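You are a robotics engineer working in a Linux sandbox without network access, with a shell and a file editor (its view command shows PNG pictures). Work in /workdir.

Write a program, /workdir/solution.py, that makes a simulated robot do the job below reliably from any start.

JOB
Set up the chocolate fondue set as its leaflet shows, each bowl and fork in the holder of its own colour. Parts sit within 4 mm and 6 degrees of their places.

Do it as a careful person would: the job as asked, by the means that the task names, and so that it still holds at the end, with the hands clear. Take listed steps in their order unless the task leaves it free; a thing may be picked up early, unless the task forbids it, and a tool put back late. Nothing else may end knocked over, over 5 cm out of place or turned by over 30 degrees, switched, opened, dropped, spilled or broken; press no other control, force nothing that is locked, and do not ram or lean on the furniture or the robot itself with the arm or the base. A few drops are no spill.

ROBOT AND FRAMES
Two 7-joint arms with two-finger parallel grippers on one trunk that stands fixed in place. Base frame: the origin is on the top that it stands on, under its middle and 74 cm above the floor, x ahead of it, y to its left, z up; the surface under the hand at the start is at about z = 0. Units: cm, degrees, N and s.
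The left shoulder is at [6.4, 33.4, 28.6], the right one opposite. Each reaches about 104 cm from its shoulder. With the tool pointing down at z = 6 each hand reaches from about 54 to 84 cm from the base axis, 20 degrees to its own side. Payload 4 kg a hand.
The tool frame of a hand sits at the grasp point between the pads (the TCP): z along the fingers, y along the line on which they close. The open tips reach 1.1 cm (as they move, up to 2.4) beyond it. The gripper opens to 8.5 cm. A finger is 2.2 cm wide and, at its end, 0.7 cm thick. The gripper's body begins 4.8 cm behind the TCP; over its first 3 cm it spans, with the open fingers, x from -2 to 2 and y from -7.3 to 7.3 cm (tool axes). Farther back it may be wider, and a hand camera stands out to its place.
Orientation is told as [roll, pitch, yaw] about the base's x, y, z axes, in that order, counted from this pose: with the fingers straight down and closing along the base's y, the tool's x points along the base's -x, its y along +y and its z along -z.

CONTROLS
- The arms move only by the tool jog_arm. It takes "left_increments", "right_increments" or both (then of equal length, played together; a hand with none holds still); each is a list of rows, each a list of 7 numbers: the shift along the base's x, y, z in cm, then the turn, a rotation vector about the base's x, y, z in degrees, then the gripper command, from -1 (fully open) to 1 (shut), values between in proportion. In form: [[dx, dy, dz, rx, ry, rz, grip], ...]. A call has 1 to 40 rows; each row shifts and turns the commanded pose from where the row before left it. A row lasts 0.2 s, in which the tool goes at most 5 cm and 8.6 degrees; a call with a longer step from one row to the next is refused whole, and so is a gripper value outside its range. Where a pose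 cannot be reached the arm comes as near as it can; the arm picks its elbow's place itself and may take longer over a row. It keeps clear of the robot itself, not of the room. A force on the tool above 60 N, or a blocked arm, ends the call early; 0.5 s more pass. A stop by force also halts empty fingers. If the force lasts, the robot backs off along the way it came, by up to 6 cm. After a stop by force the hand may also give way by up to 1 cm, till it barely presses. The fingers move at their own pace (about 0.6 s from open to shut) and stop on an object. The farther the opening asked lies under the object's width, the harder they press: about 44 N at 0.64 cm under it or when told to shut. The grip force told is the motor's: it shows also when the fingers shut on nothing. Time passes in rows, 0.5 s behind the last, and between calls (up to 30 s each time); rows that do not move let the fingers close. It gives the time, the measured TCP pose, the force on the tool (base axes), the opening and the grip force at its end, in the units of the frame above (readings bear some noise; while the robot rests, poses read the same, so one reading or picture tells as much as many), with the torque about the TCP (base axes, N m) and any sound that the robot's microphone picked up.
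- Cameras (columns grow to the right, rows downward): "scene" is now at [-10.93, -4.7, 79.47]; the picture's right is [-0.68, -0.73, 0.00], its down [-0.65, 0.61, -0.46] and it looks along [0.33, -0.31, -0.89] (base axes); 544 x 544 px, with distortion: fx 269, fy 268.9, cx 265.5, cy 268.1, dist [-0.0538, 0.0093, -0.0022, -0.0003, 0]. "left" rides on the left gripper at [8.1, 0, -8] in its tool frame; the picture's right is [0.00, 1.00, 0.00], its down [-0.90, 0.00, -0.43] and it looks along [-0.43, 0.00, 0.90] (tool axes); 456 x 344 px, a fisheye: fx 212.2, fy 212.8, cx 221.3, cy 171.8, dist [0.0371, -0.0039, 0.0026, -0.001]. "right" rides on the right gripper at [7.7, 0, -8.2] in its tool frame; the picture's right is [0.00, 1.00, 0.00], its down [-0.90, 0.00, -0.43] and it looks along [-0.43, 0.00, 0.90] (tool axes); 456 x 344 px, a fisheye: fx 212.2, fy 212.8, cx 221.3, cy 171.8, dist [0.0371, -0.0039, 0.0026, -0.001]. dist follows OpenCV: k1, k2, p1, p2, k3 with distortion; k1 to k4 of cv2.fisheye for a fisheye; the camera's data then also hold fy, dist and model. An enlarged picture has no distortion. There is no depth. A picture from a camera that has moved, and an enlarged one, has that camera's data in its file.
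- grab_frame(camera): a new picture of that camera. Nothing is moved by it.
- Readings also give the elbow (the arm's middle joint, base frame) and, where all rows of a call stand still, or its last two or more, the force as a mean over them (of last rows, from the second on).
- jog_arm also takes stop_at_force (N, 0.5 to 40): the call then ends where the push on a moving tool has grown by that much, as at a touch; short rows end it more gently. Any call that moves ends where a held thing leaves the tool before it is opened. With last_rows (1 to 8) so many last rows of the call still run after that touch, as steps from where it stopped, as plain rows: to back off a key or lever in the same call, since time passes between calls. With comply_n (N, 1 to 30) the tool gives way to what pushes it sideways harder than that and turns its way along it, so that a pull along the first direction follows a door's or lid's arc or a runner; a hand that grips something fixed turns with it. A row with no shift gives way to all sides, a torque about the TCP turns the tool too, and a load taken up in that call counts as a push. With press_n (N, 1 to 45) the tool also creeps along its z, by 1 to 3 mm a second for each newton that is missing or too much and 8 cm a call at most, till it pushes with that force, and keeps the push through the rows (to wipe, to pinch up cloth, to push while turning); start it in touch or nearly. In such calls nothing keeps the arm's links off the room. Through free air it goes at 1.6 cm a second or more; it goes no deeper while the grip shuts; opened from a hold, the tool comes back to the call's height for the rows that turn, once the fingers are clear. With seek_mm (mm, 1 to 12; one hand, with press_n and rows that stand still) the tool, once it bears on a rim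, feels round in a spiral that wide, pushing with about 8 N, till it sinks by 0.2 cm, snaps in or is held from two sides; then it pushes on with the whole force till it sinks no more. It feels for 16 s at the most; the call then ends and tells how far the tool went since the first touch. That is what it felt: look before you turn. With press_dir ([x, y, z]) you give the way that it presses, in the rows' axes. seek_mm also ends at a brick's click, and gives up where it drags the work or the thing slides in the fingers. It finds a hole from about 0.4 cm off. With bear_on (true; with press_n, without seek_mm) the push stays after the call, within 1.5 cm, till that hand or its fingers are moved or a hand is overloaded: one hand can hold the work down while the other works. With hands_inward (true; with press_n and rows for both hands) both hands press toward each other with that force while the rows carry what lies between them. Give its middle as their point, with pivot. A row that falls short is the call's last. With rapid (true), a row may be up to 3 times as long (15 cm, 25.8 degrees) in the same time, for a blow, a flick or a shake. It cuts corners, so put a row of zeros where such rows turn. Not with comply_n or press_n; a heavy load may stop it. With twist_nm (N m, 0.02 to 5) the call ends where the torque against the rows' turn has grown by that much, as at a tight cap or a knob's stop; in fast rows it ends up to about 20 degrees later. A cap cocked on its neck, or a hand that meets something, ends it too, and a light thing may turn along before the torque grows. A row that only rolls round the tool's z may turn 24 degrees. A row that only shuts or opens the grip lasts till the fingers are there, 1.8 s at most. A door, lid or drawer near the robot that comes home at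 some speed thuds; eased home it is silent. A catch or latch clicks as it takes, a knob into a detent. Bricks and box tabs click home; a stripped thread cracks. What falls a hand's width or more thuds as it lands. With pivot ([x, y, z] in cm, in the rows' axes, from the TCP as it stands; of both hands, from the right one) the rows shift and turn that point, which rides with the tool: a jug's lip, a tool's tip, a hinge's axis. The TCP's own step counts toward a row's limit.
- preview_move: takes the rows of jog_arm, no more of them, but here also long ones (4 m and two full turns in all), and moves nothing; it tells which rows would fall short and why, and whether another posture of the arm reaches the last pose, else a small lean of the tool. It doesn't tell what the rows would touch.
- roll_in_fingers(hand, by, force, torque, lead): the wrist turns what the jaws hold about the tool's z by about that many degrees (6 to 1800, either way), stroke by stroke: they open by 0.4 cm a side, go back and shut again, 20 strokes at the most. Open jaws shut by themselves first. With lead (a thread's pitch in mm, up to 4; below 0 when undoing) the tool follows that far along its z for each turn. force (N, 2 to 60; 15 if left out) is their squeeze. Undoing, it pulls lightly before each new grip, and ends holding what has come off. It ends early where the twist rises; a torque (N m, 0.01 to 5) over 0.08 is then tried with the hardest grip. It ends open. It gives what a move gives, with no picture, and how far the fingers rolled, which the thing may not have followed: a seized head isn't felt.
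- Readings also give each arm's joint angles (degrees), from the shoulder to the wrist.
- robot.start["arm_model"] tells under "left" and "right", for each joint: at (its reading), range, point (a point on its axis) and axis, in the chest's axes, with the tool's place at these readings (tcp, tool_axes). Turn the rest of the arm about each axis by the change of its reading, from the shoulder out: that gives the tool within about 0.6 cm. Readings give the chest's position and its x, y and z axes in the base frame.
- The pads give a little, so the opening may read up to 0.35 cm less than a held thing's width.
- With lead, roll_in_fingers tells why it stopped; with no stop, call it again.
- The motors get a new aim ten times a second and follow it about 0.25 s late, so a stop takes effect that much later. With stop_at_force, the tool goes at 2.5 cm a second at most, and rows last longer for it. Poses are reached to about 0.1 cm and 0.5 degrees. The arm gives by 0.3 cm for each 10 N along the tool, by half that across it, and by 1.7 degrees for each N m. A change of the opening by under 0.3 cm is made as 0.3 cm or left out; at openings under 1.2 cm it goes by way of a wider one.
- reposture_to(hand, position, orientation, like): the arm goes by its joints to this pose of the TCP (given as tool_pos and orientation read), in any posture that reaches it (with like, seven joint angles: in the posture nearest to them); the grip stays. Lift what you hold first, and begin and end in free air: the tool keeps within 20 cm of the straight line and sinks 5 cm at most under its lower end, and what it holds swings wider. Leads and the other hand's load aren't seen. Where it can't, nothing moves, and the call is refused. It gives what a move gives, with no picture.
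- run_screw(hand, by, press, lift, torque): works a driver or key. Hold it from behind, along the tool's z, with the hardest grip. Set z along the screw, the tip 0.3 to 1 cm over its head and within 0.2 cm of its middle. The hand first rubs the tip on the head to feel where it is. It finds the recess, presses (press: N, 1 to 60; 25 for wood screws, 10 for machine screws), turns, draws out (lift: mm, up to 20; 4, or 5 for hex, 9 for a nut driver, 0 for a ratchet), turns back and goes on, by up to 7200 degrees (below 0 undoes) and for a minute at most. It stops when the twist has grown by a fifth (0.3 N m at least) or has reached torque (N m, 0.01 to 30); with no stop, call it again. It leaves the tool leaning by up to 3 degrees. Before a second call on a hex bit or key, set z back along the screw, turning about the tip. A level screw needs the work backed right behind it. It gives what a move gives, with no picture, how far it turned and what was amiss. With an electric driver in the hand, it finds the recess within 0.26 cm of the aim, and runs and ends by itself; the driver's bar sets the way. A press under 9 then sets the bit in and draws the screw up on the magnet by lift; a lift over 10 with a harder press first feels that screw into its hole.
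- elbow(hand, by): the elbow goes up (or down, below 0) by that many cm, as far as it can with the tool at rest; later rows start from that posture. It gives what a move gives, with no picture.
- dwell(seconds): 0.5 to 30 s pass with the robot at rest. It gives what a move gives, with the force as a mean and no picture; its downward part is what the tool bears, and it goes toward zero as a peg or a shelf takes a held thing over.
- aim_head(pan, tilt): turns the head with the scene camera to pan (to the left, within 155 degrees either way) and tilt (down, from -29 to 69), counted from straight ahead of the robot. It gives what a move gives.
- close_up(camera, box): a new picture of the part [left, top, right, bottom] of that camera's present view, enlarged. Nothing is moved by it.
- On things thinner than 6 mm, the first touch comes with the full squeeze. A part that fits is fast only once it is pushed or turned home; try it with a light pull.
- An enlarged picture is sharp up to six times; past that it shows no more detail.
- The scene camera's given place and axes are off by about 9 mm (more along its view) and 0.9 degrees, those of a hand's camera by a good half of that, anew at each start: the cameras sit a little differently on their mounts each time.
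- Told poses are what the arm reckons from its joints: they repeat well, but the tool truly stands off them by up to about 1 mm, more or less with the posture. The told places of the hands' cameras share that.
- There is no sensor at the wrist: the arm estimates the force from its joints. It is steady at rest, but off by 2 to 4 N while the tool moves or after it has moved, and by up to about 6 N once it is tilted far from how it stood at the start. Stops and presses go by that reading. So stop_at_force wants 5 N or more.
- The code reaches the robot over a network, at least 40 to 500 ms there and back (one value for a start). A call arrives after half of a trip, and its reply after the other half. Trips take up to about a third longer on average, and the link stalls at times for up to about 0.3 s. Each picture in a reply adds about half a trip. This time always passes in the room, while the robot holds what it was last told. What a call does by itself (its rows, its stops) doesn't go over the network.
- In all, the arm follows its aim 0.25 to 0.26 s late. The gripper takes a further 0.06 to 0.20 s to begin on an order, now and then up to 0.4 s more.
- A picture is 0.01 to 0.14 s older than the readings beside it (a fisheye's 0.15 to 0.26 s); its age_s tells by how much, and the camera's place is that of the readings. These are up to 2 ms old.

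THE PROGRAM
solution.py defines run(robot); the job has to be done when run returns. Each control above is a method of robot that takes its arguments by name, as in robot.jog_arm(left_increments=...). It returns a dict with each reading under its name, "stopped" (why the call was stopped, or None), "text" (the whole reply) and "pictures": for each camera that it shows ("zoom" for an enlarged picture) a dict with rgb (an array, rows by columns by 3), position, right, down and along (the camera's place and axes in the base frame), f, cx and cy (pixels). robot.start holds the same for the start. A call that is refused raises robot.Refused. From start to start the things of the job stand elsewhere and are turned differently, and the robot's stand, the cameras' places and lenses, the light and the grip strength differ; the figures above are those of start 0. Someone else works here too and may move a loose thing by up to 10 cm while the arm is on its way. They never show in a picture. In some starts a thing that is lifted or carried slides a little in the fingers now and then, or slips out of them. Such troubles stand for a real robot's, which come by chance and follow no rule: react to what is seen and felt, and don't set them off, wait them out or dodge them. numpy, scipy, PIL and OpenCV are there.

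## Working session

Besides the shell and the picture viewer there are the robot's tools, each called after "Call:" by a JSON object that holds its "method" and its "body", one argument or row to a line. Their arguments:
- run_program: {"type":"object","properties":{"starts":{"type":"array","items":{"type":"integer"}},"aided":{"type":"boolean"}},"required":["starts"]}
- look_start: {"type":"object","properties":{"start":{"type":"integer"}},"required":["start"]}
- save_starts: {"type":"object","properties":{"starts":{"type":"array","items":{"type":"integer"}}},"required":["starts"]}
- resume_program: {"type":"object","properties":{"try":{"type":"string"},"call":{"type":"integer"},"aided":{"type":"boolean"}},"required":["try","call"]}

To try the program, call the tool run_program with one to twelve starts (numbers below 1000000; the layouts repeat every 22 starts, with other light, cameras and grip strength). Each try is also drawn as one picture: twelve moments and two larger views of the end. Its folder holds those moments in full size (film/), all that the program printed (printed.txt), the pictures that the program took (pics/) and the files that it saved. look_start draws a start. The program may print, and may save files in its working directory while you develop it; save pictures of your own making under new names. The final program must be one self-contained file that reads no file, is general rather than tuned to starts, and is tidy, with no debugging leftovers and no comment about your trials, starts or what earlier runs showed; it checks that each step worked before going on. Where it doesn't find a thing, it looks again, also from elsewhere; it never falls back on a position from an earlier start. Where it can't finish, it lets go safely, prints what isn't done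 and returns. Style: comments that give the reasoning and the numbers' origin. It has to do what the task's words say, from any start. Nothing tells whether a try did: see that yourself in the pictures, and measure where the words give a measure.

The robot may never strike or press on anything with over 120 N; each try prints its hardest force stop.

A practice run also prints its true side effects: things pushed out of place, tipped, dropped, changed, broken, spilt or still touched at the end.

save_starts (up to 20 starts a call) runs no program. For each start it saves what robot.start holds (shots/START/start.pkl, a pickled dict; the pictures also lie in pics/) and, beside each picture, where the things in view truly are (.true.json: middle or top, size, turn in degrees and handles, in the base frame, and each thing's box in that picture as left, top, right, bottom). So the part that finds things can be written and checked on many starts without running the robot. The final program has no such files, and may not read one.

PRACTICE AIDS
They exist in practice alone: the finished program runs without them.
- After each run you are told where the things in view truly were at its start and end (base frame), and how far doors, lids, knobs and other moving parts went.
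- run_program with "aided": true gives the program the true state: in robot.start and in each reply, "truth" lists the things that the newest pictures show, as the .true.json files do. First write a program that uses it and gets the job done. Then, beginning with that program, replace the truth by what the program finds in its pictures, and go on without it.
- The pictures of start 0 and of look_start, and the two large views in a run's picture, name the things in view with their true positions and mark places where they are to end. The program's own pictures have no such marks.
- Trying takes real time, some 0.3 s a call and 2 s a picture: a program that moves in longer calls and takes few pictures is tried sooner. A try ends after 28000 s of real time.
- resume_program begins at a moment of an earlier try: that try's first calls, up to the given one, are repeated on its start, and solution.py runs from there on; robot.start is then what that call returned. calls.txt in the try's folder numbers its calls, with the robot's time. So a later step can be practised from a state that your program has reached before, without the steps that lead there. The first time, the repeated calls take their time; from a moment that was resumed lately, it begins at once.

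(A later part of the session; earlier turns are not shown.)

```bash
cd /workdir; ls; wc -l src/*.py; cat mk.sh; cat src/a_geometry.py src/b_set.py
```

```text
__pycache__
dev
mk.sh
pics
runs
shots
solution.py
src
start0
  179 src/a_geometry.py
  147 src/b_set.py
  307 src/c_vision.py
   68 src/d_hand.py
  216 src/e_arm.py
  107 src/f_parts.py
  202 src/g_scene.py
  313 src/h_job.py
 1539 total
#!/bin/sh
cd /workdir; cat src/[a-z]_*.py > solution.py
[ "$1" = final ] || { echo "_FORCE = '$1'"; cat dev/hook.py; } >> solution.py
python3 -m py_compile solution.py && wc -l solution.py
"""Set up the chocolate fondue set in the order of its leaflet, with the right arm and its camera.

Every thing of the set is described by its circles and rods. That one description serves to find
the thing in pictures, to measure it on the table and in the hand, and to keep the hand clear of it.
Units are cm, degrees and N; sizes were measured on the set itself.
"""
from collections import namedtuple
from contextlib import suppress
from copy import copy
from functools import lru_cache
from itertools import compress, islice, product

import cv2
import numpy as np
from scipy.spatial.transform import Rotation

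# ---------------------------------------------------------------------------------------- geometry

UP = np.array([0.0, 0.0, 1.0])


def turn(x=0.0, y=0.0, z=0.0):
    """The matrix of a rotation vector in degrees."""
    return cv2.Rodrigues(np.radians([x, y, z]))[0]


def turn_vector(R):
    return Rotation.from_matrix(R).as_rotvec(degrees=True)


def ramp(value, low, high):
    return np.clip((value - low) / (high - low), 0, 1)


def span(half, step):
    return np.arange(-round(half / step), round(half / step) + 1) * step


def grid(*axes):
    """All combinations of the axes' values, the smallest first."""
    steps = np.stack(np.meshgrid(*axes, indexing='ij'), -1).reshape(-1, len(axes))
    return steps[np.argsort(np.abs(steps).sum(1), kind='stable')]


def cheapest(*options):
    """Of tuples that begin with a cost, the first with the least."""
    return min(options, key=lambda option: option[0])


def unit(v):
    return v / (np.linalg.norm(v, axis=-1, keepdims=True) + 1e-12)


def heading(v):
    return np.degrees(np.arctan2(v[1], v[0]))


def angle_between(a, b):
    return np.degrees(np.arccos(np.clip(unit(a) @ unit(b), -1, 1)))


def wrap(degrees):
    return (degrees + 180) % 360 - 180


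def swing(a, b):
    """The shortest turn that takes the direction a to b."""
    axis = np.cross(a, b)
    return turn(*unit(axis if axis.any() else np.roll(a, 1)) * angle_between(a, b))


def around(radius, z, count, x=0.0, y=0.0, first=0.0):
    t = np.radians(first + np.arange(count) * 360 / count)
    return np.c_[x + radius * np.cos(t), y + radius * np.sin(t), np.full(count, float(z))]


class Pose:
    """A place and a turn. pose @ x carries points, a solid or a pose into the outer frame."""

    def __init__(self, p=(0, 0, 0), R=np.eye(3)):
        self.p, self.R = np.array(p, float), R

    def __matmul__(self, other):
        if isinstance(other, Pose):
            return Pose(self @ other.p, self.R @ other.R)
        if isinstance(other, Solid):
            return other._replace(pose=self @ other.pose)
        return np.asarray(other, float) @ self.R.T + self.p

    def inverse(self):
        return Pose(-self.p @ self.R, self.R.T)

    def shifted(self, by):
        return Pose(self.p + by, self.R)

    def nudged(self, step, frame):
        """Shifted by step[:3] and turned by step[3:], along and about the axes of a frame."""
        return frame @ Pose(step[:3], turn(*step[3:6])) @ frame.inverse() @ self

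    @property
    def axis(self):
        return self.R[:, 2]


def between(a, b, share):
    """The pose at that share of the straight way from a to b."""
    return Pose(a.p + share * (b.p - a.p), turn(*share * turn_vector(b.R @ a.R.T)) @ a.R)


def spun(degrees):
    return Pose(R=turn(z=degrees))


class Solid(namedtuple('Solid', 'pose half is_round')):
    """A box, or a cylinder along its z, by its half sizes."""

    def distance(self, points):
        q = np.abs((points - self.pose.p) @ self.pose.R)
        if self.is_round:
            q[..., 0], q[..., 1] = np.hypot(q[..., 0], q[..., 1]), 0
        q -= self.half
        return np.linalg.norm(np.maximum(q, 0), axis=-1) + np.minimum(q.max(-1), 0)

    def entry(self, eye, points):
        """At what share of the way to each point the line of sight enters the solid; inf if never."""
        start, ray = (eye - self.pose.p) @ self.pose.R, (points - eye) @ self.pose.R + 1e-9
        near, far = (-self.half - start) / ray, (self.half - start) / ray
        enter, leave = np.minimum(near, far).max(-1), np.maximum(near, far).min(-1)
        if self.is_round:
            a, b = (ray[..., :2] ** 2).sum(-1), ray[..., :2] @ start[:2]
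            root = np.sqrt(np.maximum(b * b - a * (start[:2] @ start[:2] - self.half[0] ** 2), 0))
            enter, leave = np.maximum(enter, (-b - root) / a), np.minimum(leave, (root - b) / a)
        return np.where((enter < leave) & (leave > 0), enter, np.inf)

    def grown(self, by):
        return self._replace(half=self.half + by)

    def skin(self, spacing):
        """Points on the surface, about that far apart."""
        x, y, z = (np.linspace(-h, h, int(np.ceil(2 * h / spacing)) + 1) for h in self.half)
        if self.is_round:
            count = max(6, int(2 * np.pi * self.half[0] / spacing))
            rings = [around(self.half[0], height, count) for height in z]
            caps = [around(self.half[0] / 2, height, count // 2) for height in z[[0, -1]]]
            return self.pose @ np.vstack(rings + caps)
        points = grid(x, y, z)
        return self.pose @ points[(np.abs(points) > self.half - 1e-6).any(1)]


def drum(radius, low, high, x=0.0, y=0.0):
    return Solid(Pose((x, y, (low + high) / 2)), np.array([radius, radius, (high - low) / 2]), True)


def block(xs, ys, zs):
    ends = np.array([xs, ys, zs], float)
    return Solid(Pose(ends.mean(1)), np.abs(ends[:, 1] - ends[:, 0]) / 2, False)


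def bar(a, b, half_x, half_y=None):
    """A rod from a to b; with two half sizes it is a flat link."""
    a, b = np.array(a, float), np.array(b, float)
    half = np.array([half_x, half_y or half_x, np.linalg.norm(b - a) / 2])
    return Solid(Pose((a + b) / 2, swing(UP, b - a)), half, half_y is None)


def gaps(points, solids, enough):
    """The least distance from the points to each solid, as far as it is under enough."""
    result = np.full(len(solids), float(enough))
    points = points[np.argsort(points[:, 2])]
    x, y, z = np.ascontiguousarray(points.T)
    for i, solid in enumerate(solids):
        middle, extent = solid.pose.p, np.abs(solid.pose.R) @ solid.half + enough
        low = slice(np.searchsorted(z, middle[2] + extent[2]))
        near = (np.abs(x[low] - middle[0]) < extent[0]) & (np.abs(y[low] - middle[1]) < extent[1])
        if near.any():
            result[i] = min(enough, solid.distance(points[low][near]).min())
    return result


# ------------------------------------------------------------------------------------ the fondue set

ALL, NEAR, FAR = 0, 1, -1    # the half of a circle that shows as an edge, seen from the camera
Circle = namedtuple('Circle', 'radius z side x y', defaults=(ALL, 0.0, 0.0))


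class Shape:
    """A thing in its own frame: the origin is under its middle, z is up.

    solids: what it fills; circles and rods: what shows as edges; spots: (colour, points) pairs;
    landmarks: (x, y, shape) of round features to search for; symmetry: the least turn that
    leaves it the same, 0 if it is round.
    """

    def __init__(self, solids=(), circles=(), rods=(), spots=(), landmarks=None, symmetry=0):
        self.solids, self.circles, self.rods, self.spots = solids, circles, rods, spots
        self.landmarks, self.symmetry = landmarks or [(0, 0, self)], symmetry

    def outline(self, eye=None):
        """Edge points and their directions as seen from an eye; without one, the upper rims only."""
        edges = [(np.zeros((0, 3)), np.zeros((0, 3)), np.zeros(0, bool))]
        for c in self.circles:
            out = around(1, 0, 16 if eye is None else int(20 + 14 * c.radius))
            ring = out * c.radius + (c.x, c.y, c.z)
            if eye is None:
                shown = np.full(len(out), c.side == ALL and c.z > 0.5)
            else:
                shown = (c.side == ALL) | (c.side * (unit(eye - ring) * out).sum(1) > 0.1)
            edges.append((ring[shown], np.cross(UP, out[shown]), np.full(shown.sum(), c.side != ALL)))
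        for rod in self.rods if eye is not None else ():
            x, y, _ = rod.pose.inverse() @ eye
            radius, length = rod.half[0], rod.half[2]
            if np.hypot(x, y) > 1.5 * radius:
                heights = np.linspace(-length, length, int(3 + 8 * length))
                for side in np.array([1, -1]) * np.arccos(radius / np.hypot(x, y)):
                    t = np.arctan2(y, x) + side
                    line = radius * np.array([np.cos(t), np.sin(t), 0]) + np.outer(heights, UP)
                    edges.append((rod.pose @ line, np.tile(rod.pose.axis, (len(line), 1)), np.zeros(len(line), bool)))
        points, along, halved = map(np.concatenate, zip(*edges))
        shown = np.ones(len(points), bool)
        for solid in self.solids if eye is not None else ():
            # Half circles may lie in a hollow, which the solid round them does not model.
            shown &= (solid.grown(-0.03).entry(eye, points) > 1) | halved & (solid.distance(points) < 0.1)
        return points[shown], along[shown]


def column(low, high, x=0.0, y=0.0):
    return np.c_[np.full(5, x), np.full(5, y), np.linspace(low, high, 5)]


# The board's x points to its front edge, the one between the red and the green holder.
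BOARD_TOP = 1.6
BOWL_HOLDERS = {'blue': (-7.5, -9.5), 'red': (7.5, -9.5), 'yellow': (-7.5, 9.5), 'green': (7.5, 9.5)}
FORK_TUBES = {'blue': (-1.9, -11.2), 'red': (1.9, -11.2), 'yellow': (-1.9, 11.2), 'green': (1.9, 11.2)}
LEG_SOCKETS = around(5.2, 0, 3, first=60)[:, :2]

# The rack's x points from the row of forks to the row of legs.
RACK_TOP = 0.8
RACK_LEGS = [Pose((0, y, RACK_TOP)) for y in (-5, 0, 5)]
RACK_FORKS = {colour: Pose((-4.3, y, RACK_TOP))
              for colour, y in (('blue', -6.9), ('green', -2.3), ('yellow', 2.3), ('red', 6.9))}


def board_shape():
    solids = [block((-11, 11), (-13, 13), (0, BOARD_TOP - 0.05)), drum(2.85, BOARD_TOP, 2.1)]
    circles = [Circle(2.85, 2.1, FAR), Circle(2.85, BOARD_TOP, NEAR), Circle(2.45, BOARD_TOP, FAR),
               Circle(2.45, 1.95, NEAR)]
    rods, spots, landmarks = [], [], []
    for colour, (x, y) in BOWL_HOLDERS.items():
        solids.append(drum(3.15, BOARD_TOP, 2.2, x, y))
        circles += [Circle(3.15, 2.2, ALL, x, y), Circle(3.15, BOARD_TOP, NEAR, x, y),
                    Circle(2.75, BOARD_TOP, FAR, x, y)]
        spots.append((colour, around(2.95, 2.0, 12, x, y)))
        if colour != 'yellow':    # too like the wood to be searched for
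            rim = Shape(circles=[Circle(2.95, 2.0)], spots=[(colour, around(2.95, 2.0, 12))])
            landmarks.append((x, y, rim))
    for colour, (x, y) in FORK_TUBES.items():
        solids.append(drum(0.785, BOARD_TOP, 7.6, x, y))
        circles.append(Circle(0.785, 7.6, ALL, x, y))
        rods.append(drum(0.785, 2.0, 7.3, x, y))
        spots.append((colour, column(2.5, 7.0, x, y)))
    for x, y in LEG_SOCKETS:
        solids.append(drum(1.0, BOARD_TOP, 3.4, x, y))
        circles += [Circle(1.0, 3.4, FAR, x, y), Circle(1.0, BOARD_TOP, NEAR, x, y)]
        rods.append(drum(1.0, 1.9, 3.1, x, y))
    return Shape(solids, circles, rods, spots, landmarks, symmetry=360)


def bowl_shape(colour):
    return Shape([drum(2.7, 0, 3.2)], [Circle(2.7, 3.2), Circle(2.4, 3.2), Circle(2.7, 0.1)],
                 [drum(2.7, 0.4, 2.9)], [(colour, around(2.5, 3.15, 12))])


def fork_shape(colour):
    """The handle has 2 mm chamfers. The prongs mirror their surroundings and give no sure edges."""
    return Shape([drum(0.6, 9.4, 15.3), drum(0.4, 9.2, 15.5), drum(0.2, 0, 9.2)],
                 [Circle(0.4, 15.5), Circle(0.6, 15.3), Circle(0.6, 9.4), Circle(0.4, 9.2)],
                 [drum(0.6, 9.7, 15.0), drum(0.2, 2.8, 8.7)], [(colour, column(10.0, 15.0))])


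LEG = Shape([drum(0.6, 0, 7.5)], [Circle(0.6, 7.35, FAR), Circle(0.6, 0.15, NEAR)],
            [drum(0.6, 0.4, 7.1)], [('black', column(2.2, 7.0))])
CUP = Shape([drum(2.4, 0, 2.1)],
            [Circle(2.4, 2.1), Circle(2.1, 2.1, NEAR), Circle(1.95, 1.95, FAR), Circle(2.4, 0.05)],
            [drum(2.4, 0.4, 1.8)], [('plain', around(1.5, 2.0, 8))])
TEA_LIGHT = Shape([drum(1.9, 0, 1.55)], [Circle(1.9, 1.55), Circle(1.9, 0.05)],
                  [drum(1.9, 0.3, 1.3)], [('cream', around(1.2, 1.5, 8))])
# The ring's sockets lie under its white dots.
RING = Shape([drum(6.4, 1.2, 1.8)] + [drum(1.1, 0, 1.2, x, y) for x, y in LEG_SOCKETS],
             [Circle(6.4, 1.8, FAR), Circle(6.4, 1.2, NEAR), Circle(3.5, 1.6, NEAR), Circle(3.5, 1.2, FAR)]
             + [Circle(0.5, 1.8, ALL, x, y) for x, y in LEG_SOCKETS],
             spots=[('black', around(4.2, 1.8, 6)), ('pale', around(5.2, 1.8, 3, first=60))],
             landmarks=[(0, 0, Shape(circles=[Circle(6.4, 1.5), Circle(3.5, 1.5)],
                                     spots=[('black', around(4.2, 1.8, 8))]))], symmetry=120)
# The pot's handle points along its x.
POT = Shape([drum(5.2, 2.0, 6.6), drum(4.2, 0, 2.0), bar((5.2, 0, 4.7), (9.9, 0, 4.7), 0.85)],
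            [Circle(5.2, 6.6), Circle(4.8, 6.6)],
            [bar((5.8, 0, 4.7), (7.5, 0, 4.7), 0.85), bar((7.7, 0, 4.7), (9.5, 0, 4.7), 0.85)],
            [('orange', around(5.0, 6.6, 12)), ('orange', np.linspace((6.5, 0, 4.7), (9.4, 0, 4.7), 6))],
            landmarks=[(0, 0, Shape(circles=[Circle(5.2, 6.6), Circle(4.8, 6.6)],
                                    spots=[('orange', around(5.0, 6.6, 12))]))], symmetry=360)
LID = Shape([drum(5.3, 0, 0.83), drum(3.0, 0.83, 1.5), drum(1.1, 1.5, 3.6)],
            [Circle(5.3, 0.83), Circle(1.1, 3.5, FAR)], [drum(1.1, 2.7, 3.3)],
            [('orange', np.vstack([around(4.3, 1.0, 8), around(2.5, 1.4, 4)]))])
# The leaflet is 42 cm wide and leans back by 26 degrees from its lower edge.
SHEET = Pose(R=turn(y=-26))
LEAFLET = Shape([SHEET @ block((-3, 0), (-21, 21), (0, 36))],
                rods=[SHEET @ bar(a, b, 0.01) for a, b in (((0, -21, 0.2), (0, 21, 0.2)),
                      ((0, -21, 0), (0, -21, 28)), ((0, 21, 0), (0, 21, 28)))])
BOARD = board_shape()
BOWLS = {colour: bowl_shape(colour) for colour in BOWL_HOLDERS}
FORKS = {colour: fork_shape(colour) for colour in FORK_TUBES}


def rack_shape(items=()):
    """The rack. Counting the (slot, shape) items that stand in it as part of it makes it easy to find."""
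    tubes = [drum(0.8, RACK_TOP, 6.8, *slot.p[:2]) for slot in RACK_FORKS.values()]
    sockets = [drum(1.0, RACK_TOP, 2.0, *slot.p[:2]) for slot in RACK_LEGS]
    solids = [block((-6.8, 2.5), (-9.5, 9.5), (0, RACK_TOP - 0.05)), *tubes, *sockets]
    return Shape(solids + [slot @ solid for slot, shape in items for solid in shape.solids],
                 [Circle(s.half[0], s.pose.p[2] + s.half[2], ALL, *s.pose.p[:2]) for s in tubes + sockets],
                 tubes + [slot @ LEG.rods[0] for slot, shape in items if shape is LEG],
                 [(colour, slot @ points) for slot, shape in items for colour, points in shape.spots],
                 [(*slot.p[:2], Shape(spots=[(shape.spots[0][0], column(11, 16))]))
                  for slot, shape in items if shape is not LEG], symmetry=360)
```

```bash
cd /workdir; cat src/c_vision.py
```

```text
# ------------------------------------------------------------------------------------------ seeing

# Hue, half width of the hue and least saturation, measured with the grey table top taken as white.
HUES = {'red': (4, 14, 0.4), 'orange': (23, 12, 0.35), 'yellow': (41, 14, 0.5),
        'green': (112, 55, 0.25), 'blue': (230, 35, 0.3)}
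# Least brightness of things without a colour, the table top being 1.
GREYS = {'plain': 0.2, 'pale': 0.7, 'cream': 1.05}


class View:
    """One undistorted picture, with the poses of camera and tool, and the solids that block it."""

    def __init__(self, picture, camera, tool, screens, white):
        self.camera, self.tool, self.white, self.maps = camera, tool, white, {}
        self.f, self.centre = picture['f'], np.array([picture['cx'], picture['cy']])
        self.rgb = np.asarray(picture['rgb'], np.float32) / 255
        self.size = np.array(self.rgb.shape[1::-1])
        # The root lifts edges between dark things to the level of those between bright ones.
        self.smooth = cv2.GaussianBlur(np.sqrt(self.rgb), (0, 0), 0.7)
        self.free_depth = self.enlarged(self.depths(screens).min(0))

    def depths(self, solids):
        """How far ahead each solid begins, for every third pixel."""
        pixels = np.dstack(np.meshgrid(*(np.arange(1, n, 3) for n in self.size)))
        ends = self.camera @ np.dstack([(pixels - self.centre) / self.f, np.ones(pixels.shape[:2])])
        return np.array([solid.entry(self.camera.p, ends) for solid in solids])

    def enlarged(self, image):
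        return cv2.resize(image, tuple(self.size), interpolation=cv2.INTER_NEAREST)

    def among(self, solids, colour):
        """A copy for a quick search: the solids block it, and the colour counts less on those that have it."""
        depths, match = self.depths(solids), self.colour_map(colour)
        labels = self.enlarged(np.where(np.isinf(depths.min(0)), len(solids), depths.argmin(0)).astype(np.uint8))
        own = np.bincount(labels.ravel(), match.ravel(), 256) / (np.bincount(labels.ravel(), minlength=256) + 1)
        own[len(solids)] = 0
        view = copy(self)
        view.maps = {**self.maps, colour: np.maximum(match - 1.5 * cv2.dilate(own[labels], np.ones((7, 7))), 0)}
        view.free_depth = np.minimum(self.free_depth, self.enlarged(depths.min(0)))
        return view

    def project(self, points, camera=None):
        camera = camera or self.camera
        local = (points - camera.p) @ camera.R
        return local[..., :2] / np.maximum(local[..., 2:], 1e-3) * self.f + self.centre

    def normals(self, points, along):
        x, y = np.moveaxis(unit(self.project(points + 0.01 * along) - self.project(points)), -1, 0)
        return np.stack([-y, x], -1)

    def sample(self, image, pixels):
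        x, y = np.moveaxis(np.clip(np.rint(pixels), 0, self.size - 1).astype(int), -1, 0)
        return image[y, x]

    def scale(self, points):
        """Pixels to a cm at the points."""
        return self.f / np.linalg.norm(points.reshape(-1, 3).mean(0) - self.camera.p)

    def shows(self, points, solids=()):
        pixels = self.project(points)
        shown = ((pixels > 4) & (pixels < self.size - 5)).all(-1)
        shown &= (points - self.camera.p) @ self.camera.axis < self.sample(self.free_depth, pixels)
        for solid in solids:
            shown[shown] = solid.entry(self.camera.p, points[shown]) > 1
        return shown

    def outline(self, shape, pose, others):
        """The edge points of a shape that this picture should show, in the shape's frame."""
        points, along = shape.outline(pose.inverse() @ self.camera.p)
        shown = self.shows(pose @ points, others)
        return points[shown], along[shown]

    def edge_field(self, pixels, normals, blur):
        """How strongly edges there have the given normal (1 at best, -1 across it), and any normal."""
        if blur not in self.maps:
            dx, dy = (cv2.Sobel(self.smooth, cv2.CV_32F, i, 1 - i, scale=1 / 8) for i in (1, 0))
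            # With the angle doubled, light-to-dark and dark-to-light add up while grain cancels.
            doubled = np.dstack([(dx * dx - dy * dy).sum(2), (2 * dx * dy).sum(2)])
            power = (dx * dx + dy * dy).sum(2, keepdims=True)
            self.maps[blur] = cv2.GaussianBlur(doubled / (power + 0.03 ** 2), (0, 0), blur)
        x, y = np.moveaxis(normals, -1, 0)
        a, b = np.moveaxis(self.sample(self.maps[blur], pixels), -1, 0)
        return a * (x * x - y * y) + b * 2 * x * y, np.hypot(a, b)

    def colour_map(self, name):
        """From 0 to 1, how well each pixel has the colour."""
        if name not in self.maps:
            hue, saturation, value = cv2.split(cv2.cvtColor(self.rgb / self.white, cv2.COLOR_RGB2HSV))
            if name in HUES:
                middle, width, least = HUES[name]
                match = ramp(np.abs(wrap(hue - middle)), width, width / 2)
                match *= ramp(saturation, least - 0.15, least + 0.1)
            elif name in GREYS:
                match = ramp(value, GREYS[name], GREYS[name] + 0.2) * ramp(saturation, 0.35, 0.25)
            else:
                match = ramp(value, 0.6, 0.45) * ramp(value * saturation, 0.2, 0.1)
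            self.maps[name] = match
        return self.maps[name]

    def colour(self, name, pixels):
        return self.sample(self.colour_map(name), pixels)

    def nearest_edges(self, points, along, reach):
        """For each point the clearest edge of its direction within reach pixels, and if there is one."""
        pixels, normals = self.project(points), self.normals(points, along)
        steps = np.arange(-reach - 1, reach + 1.01, 0.5)
        profile = 0
        for side in (-1, 0, 1):
            line = (pixels + side * normals[:, ::-1] * (1, -1))[:, None] + normals[:, None] * steps[:, None]
            profile += cv2.remap(self.smooth, line.astype(np.float32), None, cv2.INTER_CUBIC,
                                 borderMode=cv2.BORDER_REPLICATE) / 3
        slope = np.linalg.norm(profile[:, 2:] - profile[:, :-2], axis=2)
        before, here, after = slope[:, :-2], slope[:, 1:-1], slope[:, 2:]
        steps = steps[2:-2]
        aligned, strength = self.edge_field(line[:, 2:-2], normals[:, None], 1.0)
        peak = (here >= after) & (here > before) & (here > 0.02) & (aligned > 0.7 * strength)
        merit = np.where(peak, np.sqrt(here) * np.exp(-0.5 * (steps / (0.6 * reach)) ** 2), 0)
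        best = np.arange(len(points)), merit.argmax(1)
        offset = steps[best[1]] + 0.25 * (before - after)[best] / ((before - 2 * here + after)[best] - 1e-9)
        return pixels + normals * offset[:, None], normals, merit[best] > 0


def fit(shape, pose, views, others, spread, frame=None, reaches=(4, 2.5, 2), start=0, seat_spread=()):
    """Move a shape till its outline lies on the pictures' edges.

    spread: how far it may be off, as three shifts and three turns in the frame's axes; start: a
    first guess at these. With seat_spread the camera's seat on the hand is fitted too, and the
    views are set right.
    Returns the pose and the share of the outline that lies on an edge.
    """
    frame = frame or Pose(pose.p)
    spread = np.r_[spread, seat_spread]
    cameras = [view.camera for view in views]

    def placed(x):
        seat = Pose(x[6:9], turn(*x[9:])) if seat_spread else Pose()
        return pose.nudged(x, frame), [camera @ seat for camera in cameras]

    def misses(x):
        now, eyes = placed(x)
        return np.concatenate([[]] + [
            ((views[i].project(now @ points, eyes[i]) - found) * normals).sum(1) / grain
            for i, points, found, normals, grain in matches])

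    x = np.zeros(len(spread)) + start
    for reach in reaches:
        now, matches, count = placed(x)[0], [], 0
        for i, view in enumerate(views):
            points, along = view.outline(shape, now, others)
            if len(points):
                # The shapes are true to about 0.4 mm; in near views that is more than a pixel.
                grain = max(1, 0.04 * view.scale(now @ points))
                found, normals, good = view.nearest_edges(now @ points, along @ now.R.T, reach * grain)
                matches.append((i, points[good], found[good], normals[good], grain))
                count += len(points)
        for _ in range(4):
            miss = misses(x)
            slopes = np.stack([(misses(x + 1e-3 * e) - miss) / 1e-3 for e in np.eye(len(x))], 1)
            # Cauchy weights shut out foreign edges.
            weighted = slopes.T / (1 + (miss / max(0.5, reach / 5)) ** 2)
            x = x - np.linalg.solve(weighted @ slopes + np.diag(spread ** -2.0), weighted @ miss + x / spread ** 2)
        for view, camera in zip(views, placed(x)[1]):
            view.camera = camera
    return placed(x)[0], (np.abs(misses(x)) < 1).sum() / max(count, 30)


def colour_match(shape, poses, views, others):
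    """For each pose, from 0 to 1, how well the shape's spots have their colours."""
    shares = []
    for colour, spots in shape.spots:
        points = np.array([pose @ spots for pose in poses])
        shown = np.array([view.shows(points, others) for view in views])
        totals = (np.array([view.colour(colour, view.project(points)) for view in views]) * shown).sum(2)
        # Glare bleaches a thing in some views, so the best view counts as much as all together.
        best = (totals / np.maximum(shown.sum(2), 0.6 * len(spots))).max(0)
        shares.append((best + totals.sum(0) / np.maximum(shown.sum((0, 2)), 2)) / 2)
    return np.mean(shares, 0)


def edge_matches(shape, pose, steps, frame, views, others, tolerance, count=1):
    """(score, step) for the few steps from a pose that lay its outline along most edges, within tolerance cm."""
    moves = frame.R @ Rotation.from_rotvec(steps[:, 3:], degrees=True).as_matrix() @ frame.R.T
    turns = (moves @ pose.R).transpose(0, 2, 1).astype(np.float32)
    places = (frame @ steps[:, :3] + moves @ (pose.p - frame.p))[:, None].astype(np.float32)
    total, weight = np.zeros(len(steps)), 20    # a few points alone prove little
    for view in views:
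        points, along = shape.outline(pose.inverse() @ view.camera.p)
        free = np.ones(len(points), bool)
        for solid in others:
            free &= solid.entry(view.camera.p, pose @ points) > 1
        keep = np.flatnonzero(free)[::1 + free.sum() // 120]
        if len(keep):
            points, along = points[keep] @ turns + places, along[keep] @ turns
            blur = np.ceil(0.5 * tolerance * view.scale(points[0]))
            aligned, _ = view.edge_field(view.project(points), view.normals(points, along), blur)
            # A hidden point counts as a middling one, so that no pose wins by showing more of itself.
            shown = view.shows(points)
            total += np.where(shown, aligned, aligned[shown].mean() if shown.any() else 0).sum(1)
            weight += len(keep) * shown.any()
    corners, best = shape.solids[0].skin(50) @ turns + places, []
    while len(best) < count and total.max() > -np.inf:
        best.append((total.max() / weight, steps[total.argmax()]))
        total[np.linalg.norm(corners - corners[total.argmax()], axis=2).max(1) < 2.5 * tolerance] = -np.inf
    return best


# How a thing may differ from its expected pose, in three shifts and three turns: how far it is
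# searched for, and how far a fit may move it from there.
Play = namedtuple('Play', 'search spread')
ON_TABLE = Play((0.9, 0.9, 0, 0, 0, 6), (1, 1, 0.1, 0.1, 0.1, 5))
IN_RACK = Play((1.2, 1.2, 0, 4, 4, 0), (1, 1, 0.05, 2, 2, 1))
IN_FINGERS = Play((0.6, 0, 1.2, 0, 10, 0), (0.07, 0.05, 0.07, 0.7, 2, 1))
IN_SEAT = Play((0.75, 0.75, 0, 4, 4, 0), (0.3, 0.3, 0.1, 2, 2, 3))
ROUGHLY_KNOWN = Play((0.6, 0.6, 0.6, 0, 0, 0), (1, 1, 1, 10, 10, 10))
FALLEN = Play((0.6, 0.6, 0, 0, 0, 0), (0.5, 0.5, 0.1, 1, 1, 2))
# A thing that is there shows 0.65 of its outline or more, and 0.55 when the hand hides much of it.
SEEN, WELL_SEEN = 0.4, 0.55


def locate(shape, pose, views, others, play, frame):
    """Fit from the expected pose and from the likeliest others; the expected one wins a close call."""
    steps = grid(*(span(half, step) for half, step in zip(play.search, (0.15,) * 3 + (2.0,) * 3)))
    fits = [fit(shape, pose, views, others, play.spread, frame)]
    for _, step in edge_matches(shape, pose, steps, frame, views, others, 0.12, 4):
        fits.append(fit(shape, pose, views, others, np.hypot(play.spread, np.divide(play.search, 3)), frame, start=step))
    return max(fits, key=lambda result: result[1] + 0.05 * (result is fits[0]))


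def landmark_places(mark, places, views, others, count):
    """The few best of many places for a round feature that stands upright."""
    rim, along = mark.outline()
    colour, spots = mark.spots[0]
    score, seen = np.zeros(len(places)), np.zeros(len(places))
    for view in views:
        shown = np.flatnonzero(view.shows(places + spots.mean(0), others))
        seen[shown] += 1
        match = view.colour(colour, view.project(places[shown, None] + spots)).mean(1)
        shown, match = shown[match > 0.15], match[match > 0.15]
        if len(rim):
            points = places[shown, None] + rim
            match *= view.edge_field(view.project(points), view.normals(points, along), 1.5)[0].mean(1)
        score[shown] += match
    score /= seen + 1    # one picture alone proves little
    best = []
    while len(best) < count and score.max(initial=0) > 0:
        best.append(places[score.argmax()])
        score[np.linalg.norm(places - best[-1], axis=1) < 1.5] = 0
    return best


UPRIGHT = (1, 1, 0.002, 0.002, 0.002, 5)    # the spread of a fit that keeps a thing flat on the table


def search(shape, places, views, others):
    """Candidates (merit, pose) for an upright thing, the best first."""
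    found = []
    for x, y, mark in shape.landmarks:
        for place in landmark_places(mark, places, views, others, 2 if len(shape.landmarks) > 1 else 5):
            yaws = np.arange(0, shape.symmetry or 1, 2.0)
            poses = [Pose(place) @ spun(yaw) @ Pose((-x, -y, 0)) for yaw in yaws]
            matches = colour_match(shape, poses, views, others)
            if matches.max() > 0.2:
                turns = wrap(yaws[matches > 0.75 * matches.max()] - yaws[matches.argmax()])
                steps = grid(span(0.6, 0.2), span(0.6, 0.2), [0], [0], [0], turns)
                pose = poses[matches.argmax()]
                (_, step), = edge_matches(shape, pose, steps, Pose(place), views, others, 0.2)
                pose, edges = fit(shape, pose.nudged(step, Pose(place)), views, others, UPRIGHT)
                found.append((edges * colour_match(shape, [pose], views, others)[0], pose))
    return sorted(found, key=lambda candidate: -candidate[0])


ATTITUDES = [turn(z=azimuth) @ turn(y=tilt) for tilt in range(0, 181, 18)
             for azimuth in np.linspace(0, 360, max(1, round(20 * np.sin(np.radians(tilt)))), endpoint=False)]


def search_fallen(shape, middles, views, others):
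    """Candidates (merit, pose) for a thing that may lie any way round, the best first."""
    body, colour, found = shape.solids[0], shape.spots[0][0], []
    radius, _, length = body.half
    skin = np.vstack([solid.skin(1.5) for solid in shape.solids])
    views = [view.among(others, colour) for view in views]
    mark, slack = shape.landmarks[0][2], 0
    if length > radius:    # a rod is sought as a patch of its colour, anywhere along it
        mark, slack = Shape(spots=[(colour, around(0.3, body.pose.p[2], 4))]), length - radius
    steps = grid(*[span(0.6, 0.3)] * 3, [0], [0], [0])
    for place in landmark_places(mark, middles - body.pose.p, views, [], 5):
        middle = place + body.pose.p
        nearest = sorted(views, key=lambda view: -view.scale(middle) * view.shows(middle[None])[0])[:4]
        # The attitudes lie 18 degrees apart, so a rod's ends may at first be 0.8 cm off.
        reaches = [max(3, cm * min(25, nearest[0].scale(middle))) for cm in (0.8, 0.5, 0.3)] + [2.5, 2]
        poses = [Pose(middle, R) @ Pose(along * UP) @ body.pose.inverse() for R in ATTITUDES for along in span(slack, 0.8)]
        poses = [pose for pose in poses if (pose @ skin)[:, 2].min() > -2]
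        colours, rough = colour_match(shape, poses, nearest, []), []
        for pose in compress(poses, colours >= (0.85 if slack else 0.6) * colours.max()):
            (score, step), = edge_matches(shape, pose, steps, pose, nearest, [], 0.3)
            rough.append((score, pose.nudged(step, pose)))
        poses = [pose for _, pose in sorted(rough, key=lambda candidate: -candidate[0])[:3]]
        for pose in poses + [poses[0] @ body.pose @ Pose(R=turn(x=180)) @ body.pose.inverse()]:
            turned = [pose @ spun(yaw) for yaw in range(0, shape.symmetry or 1, 3)]
            pose = turned[colour_match(shape, turned, nearest, []).argmax()]
            pose, edges = fit(shape, pose, nearest, [], ROUGHLY_KNOWN.spread, Pose((pose @ body).pose.p), reaches)
            lowest = (pose @ skin)[:, 2].min()
            if lowest > -0.6 and min(lowest, *gaps(pose @ skin, others, 1)) < 0.8:    # it rests on something
                # The run of the edges tells a fork's shaft from a vein in the table top.
                (run, _), = edge_matches(shape, pose, steps[:1], pose, nearest, [], 0.25)
                found.append((edges * run * colour_match(shape, [pose], nearest, [])[0], pose))
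    return sorted(found, key=lambda candidate: -candidate[0])
```

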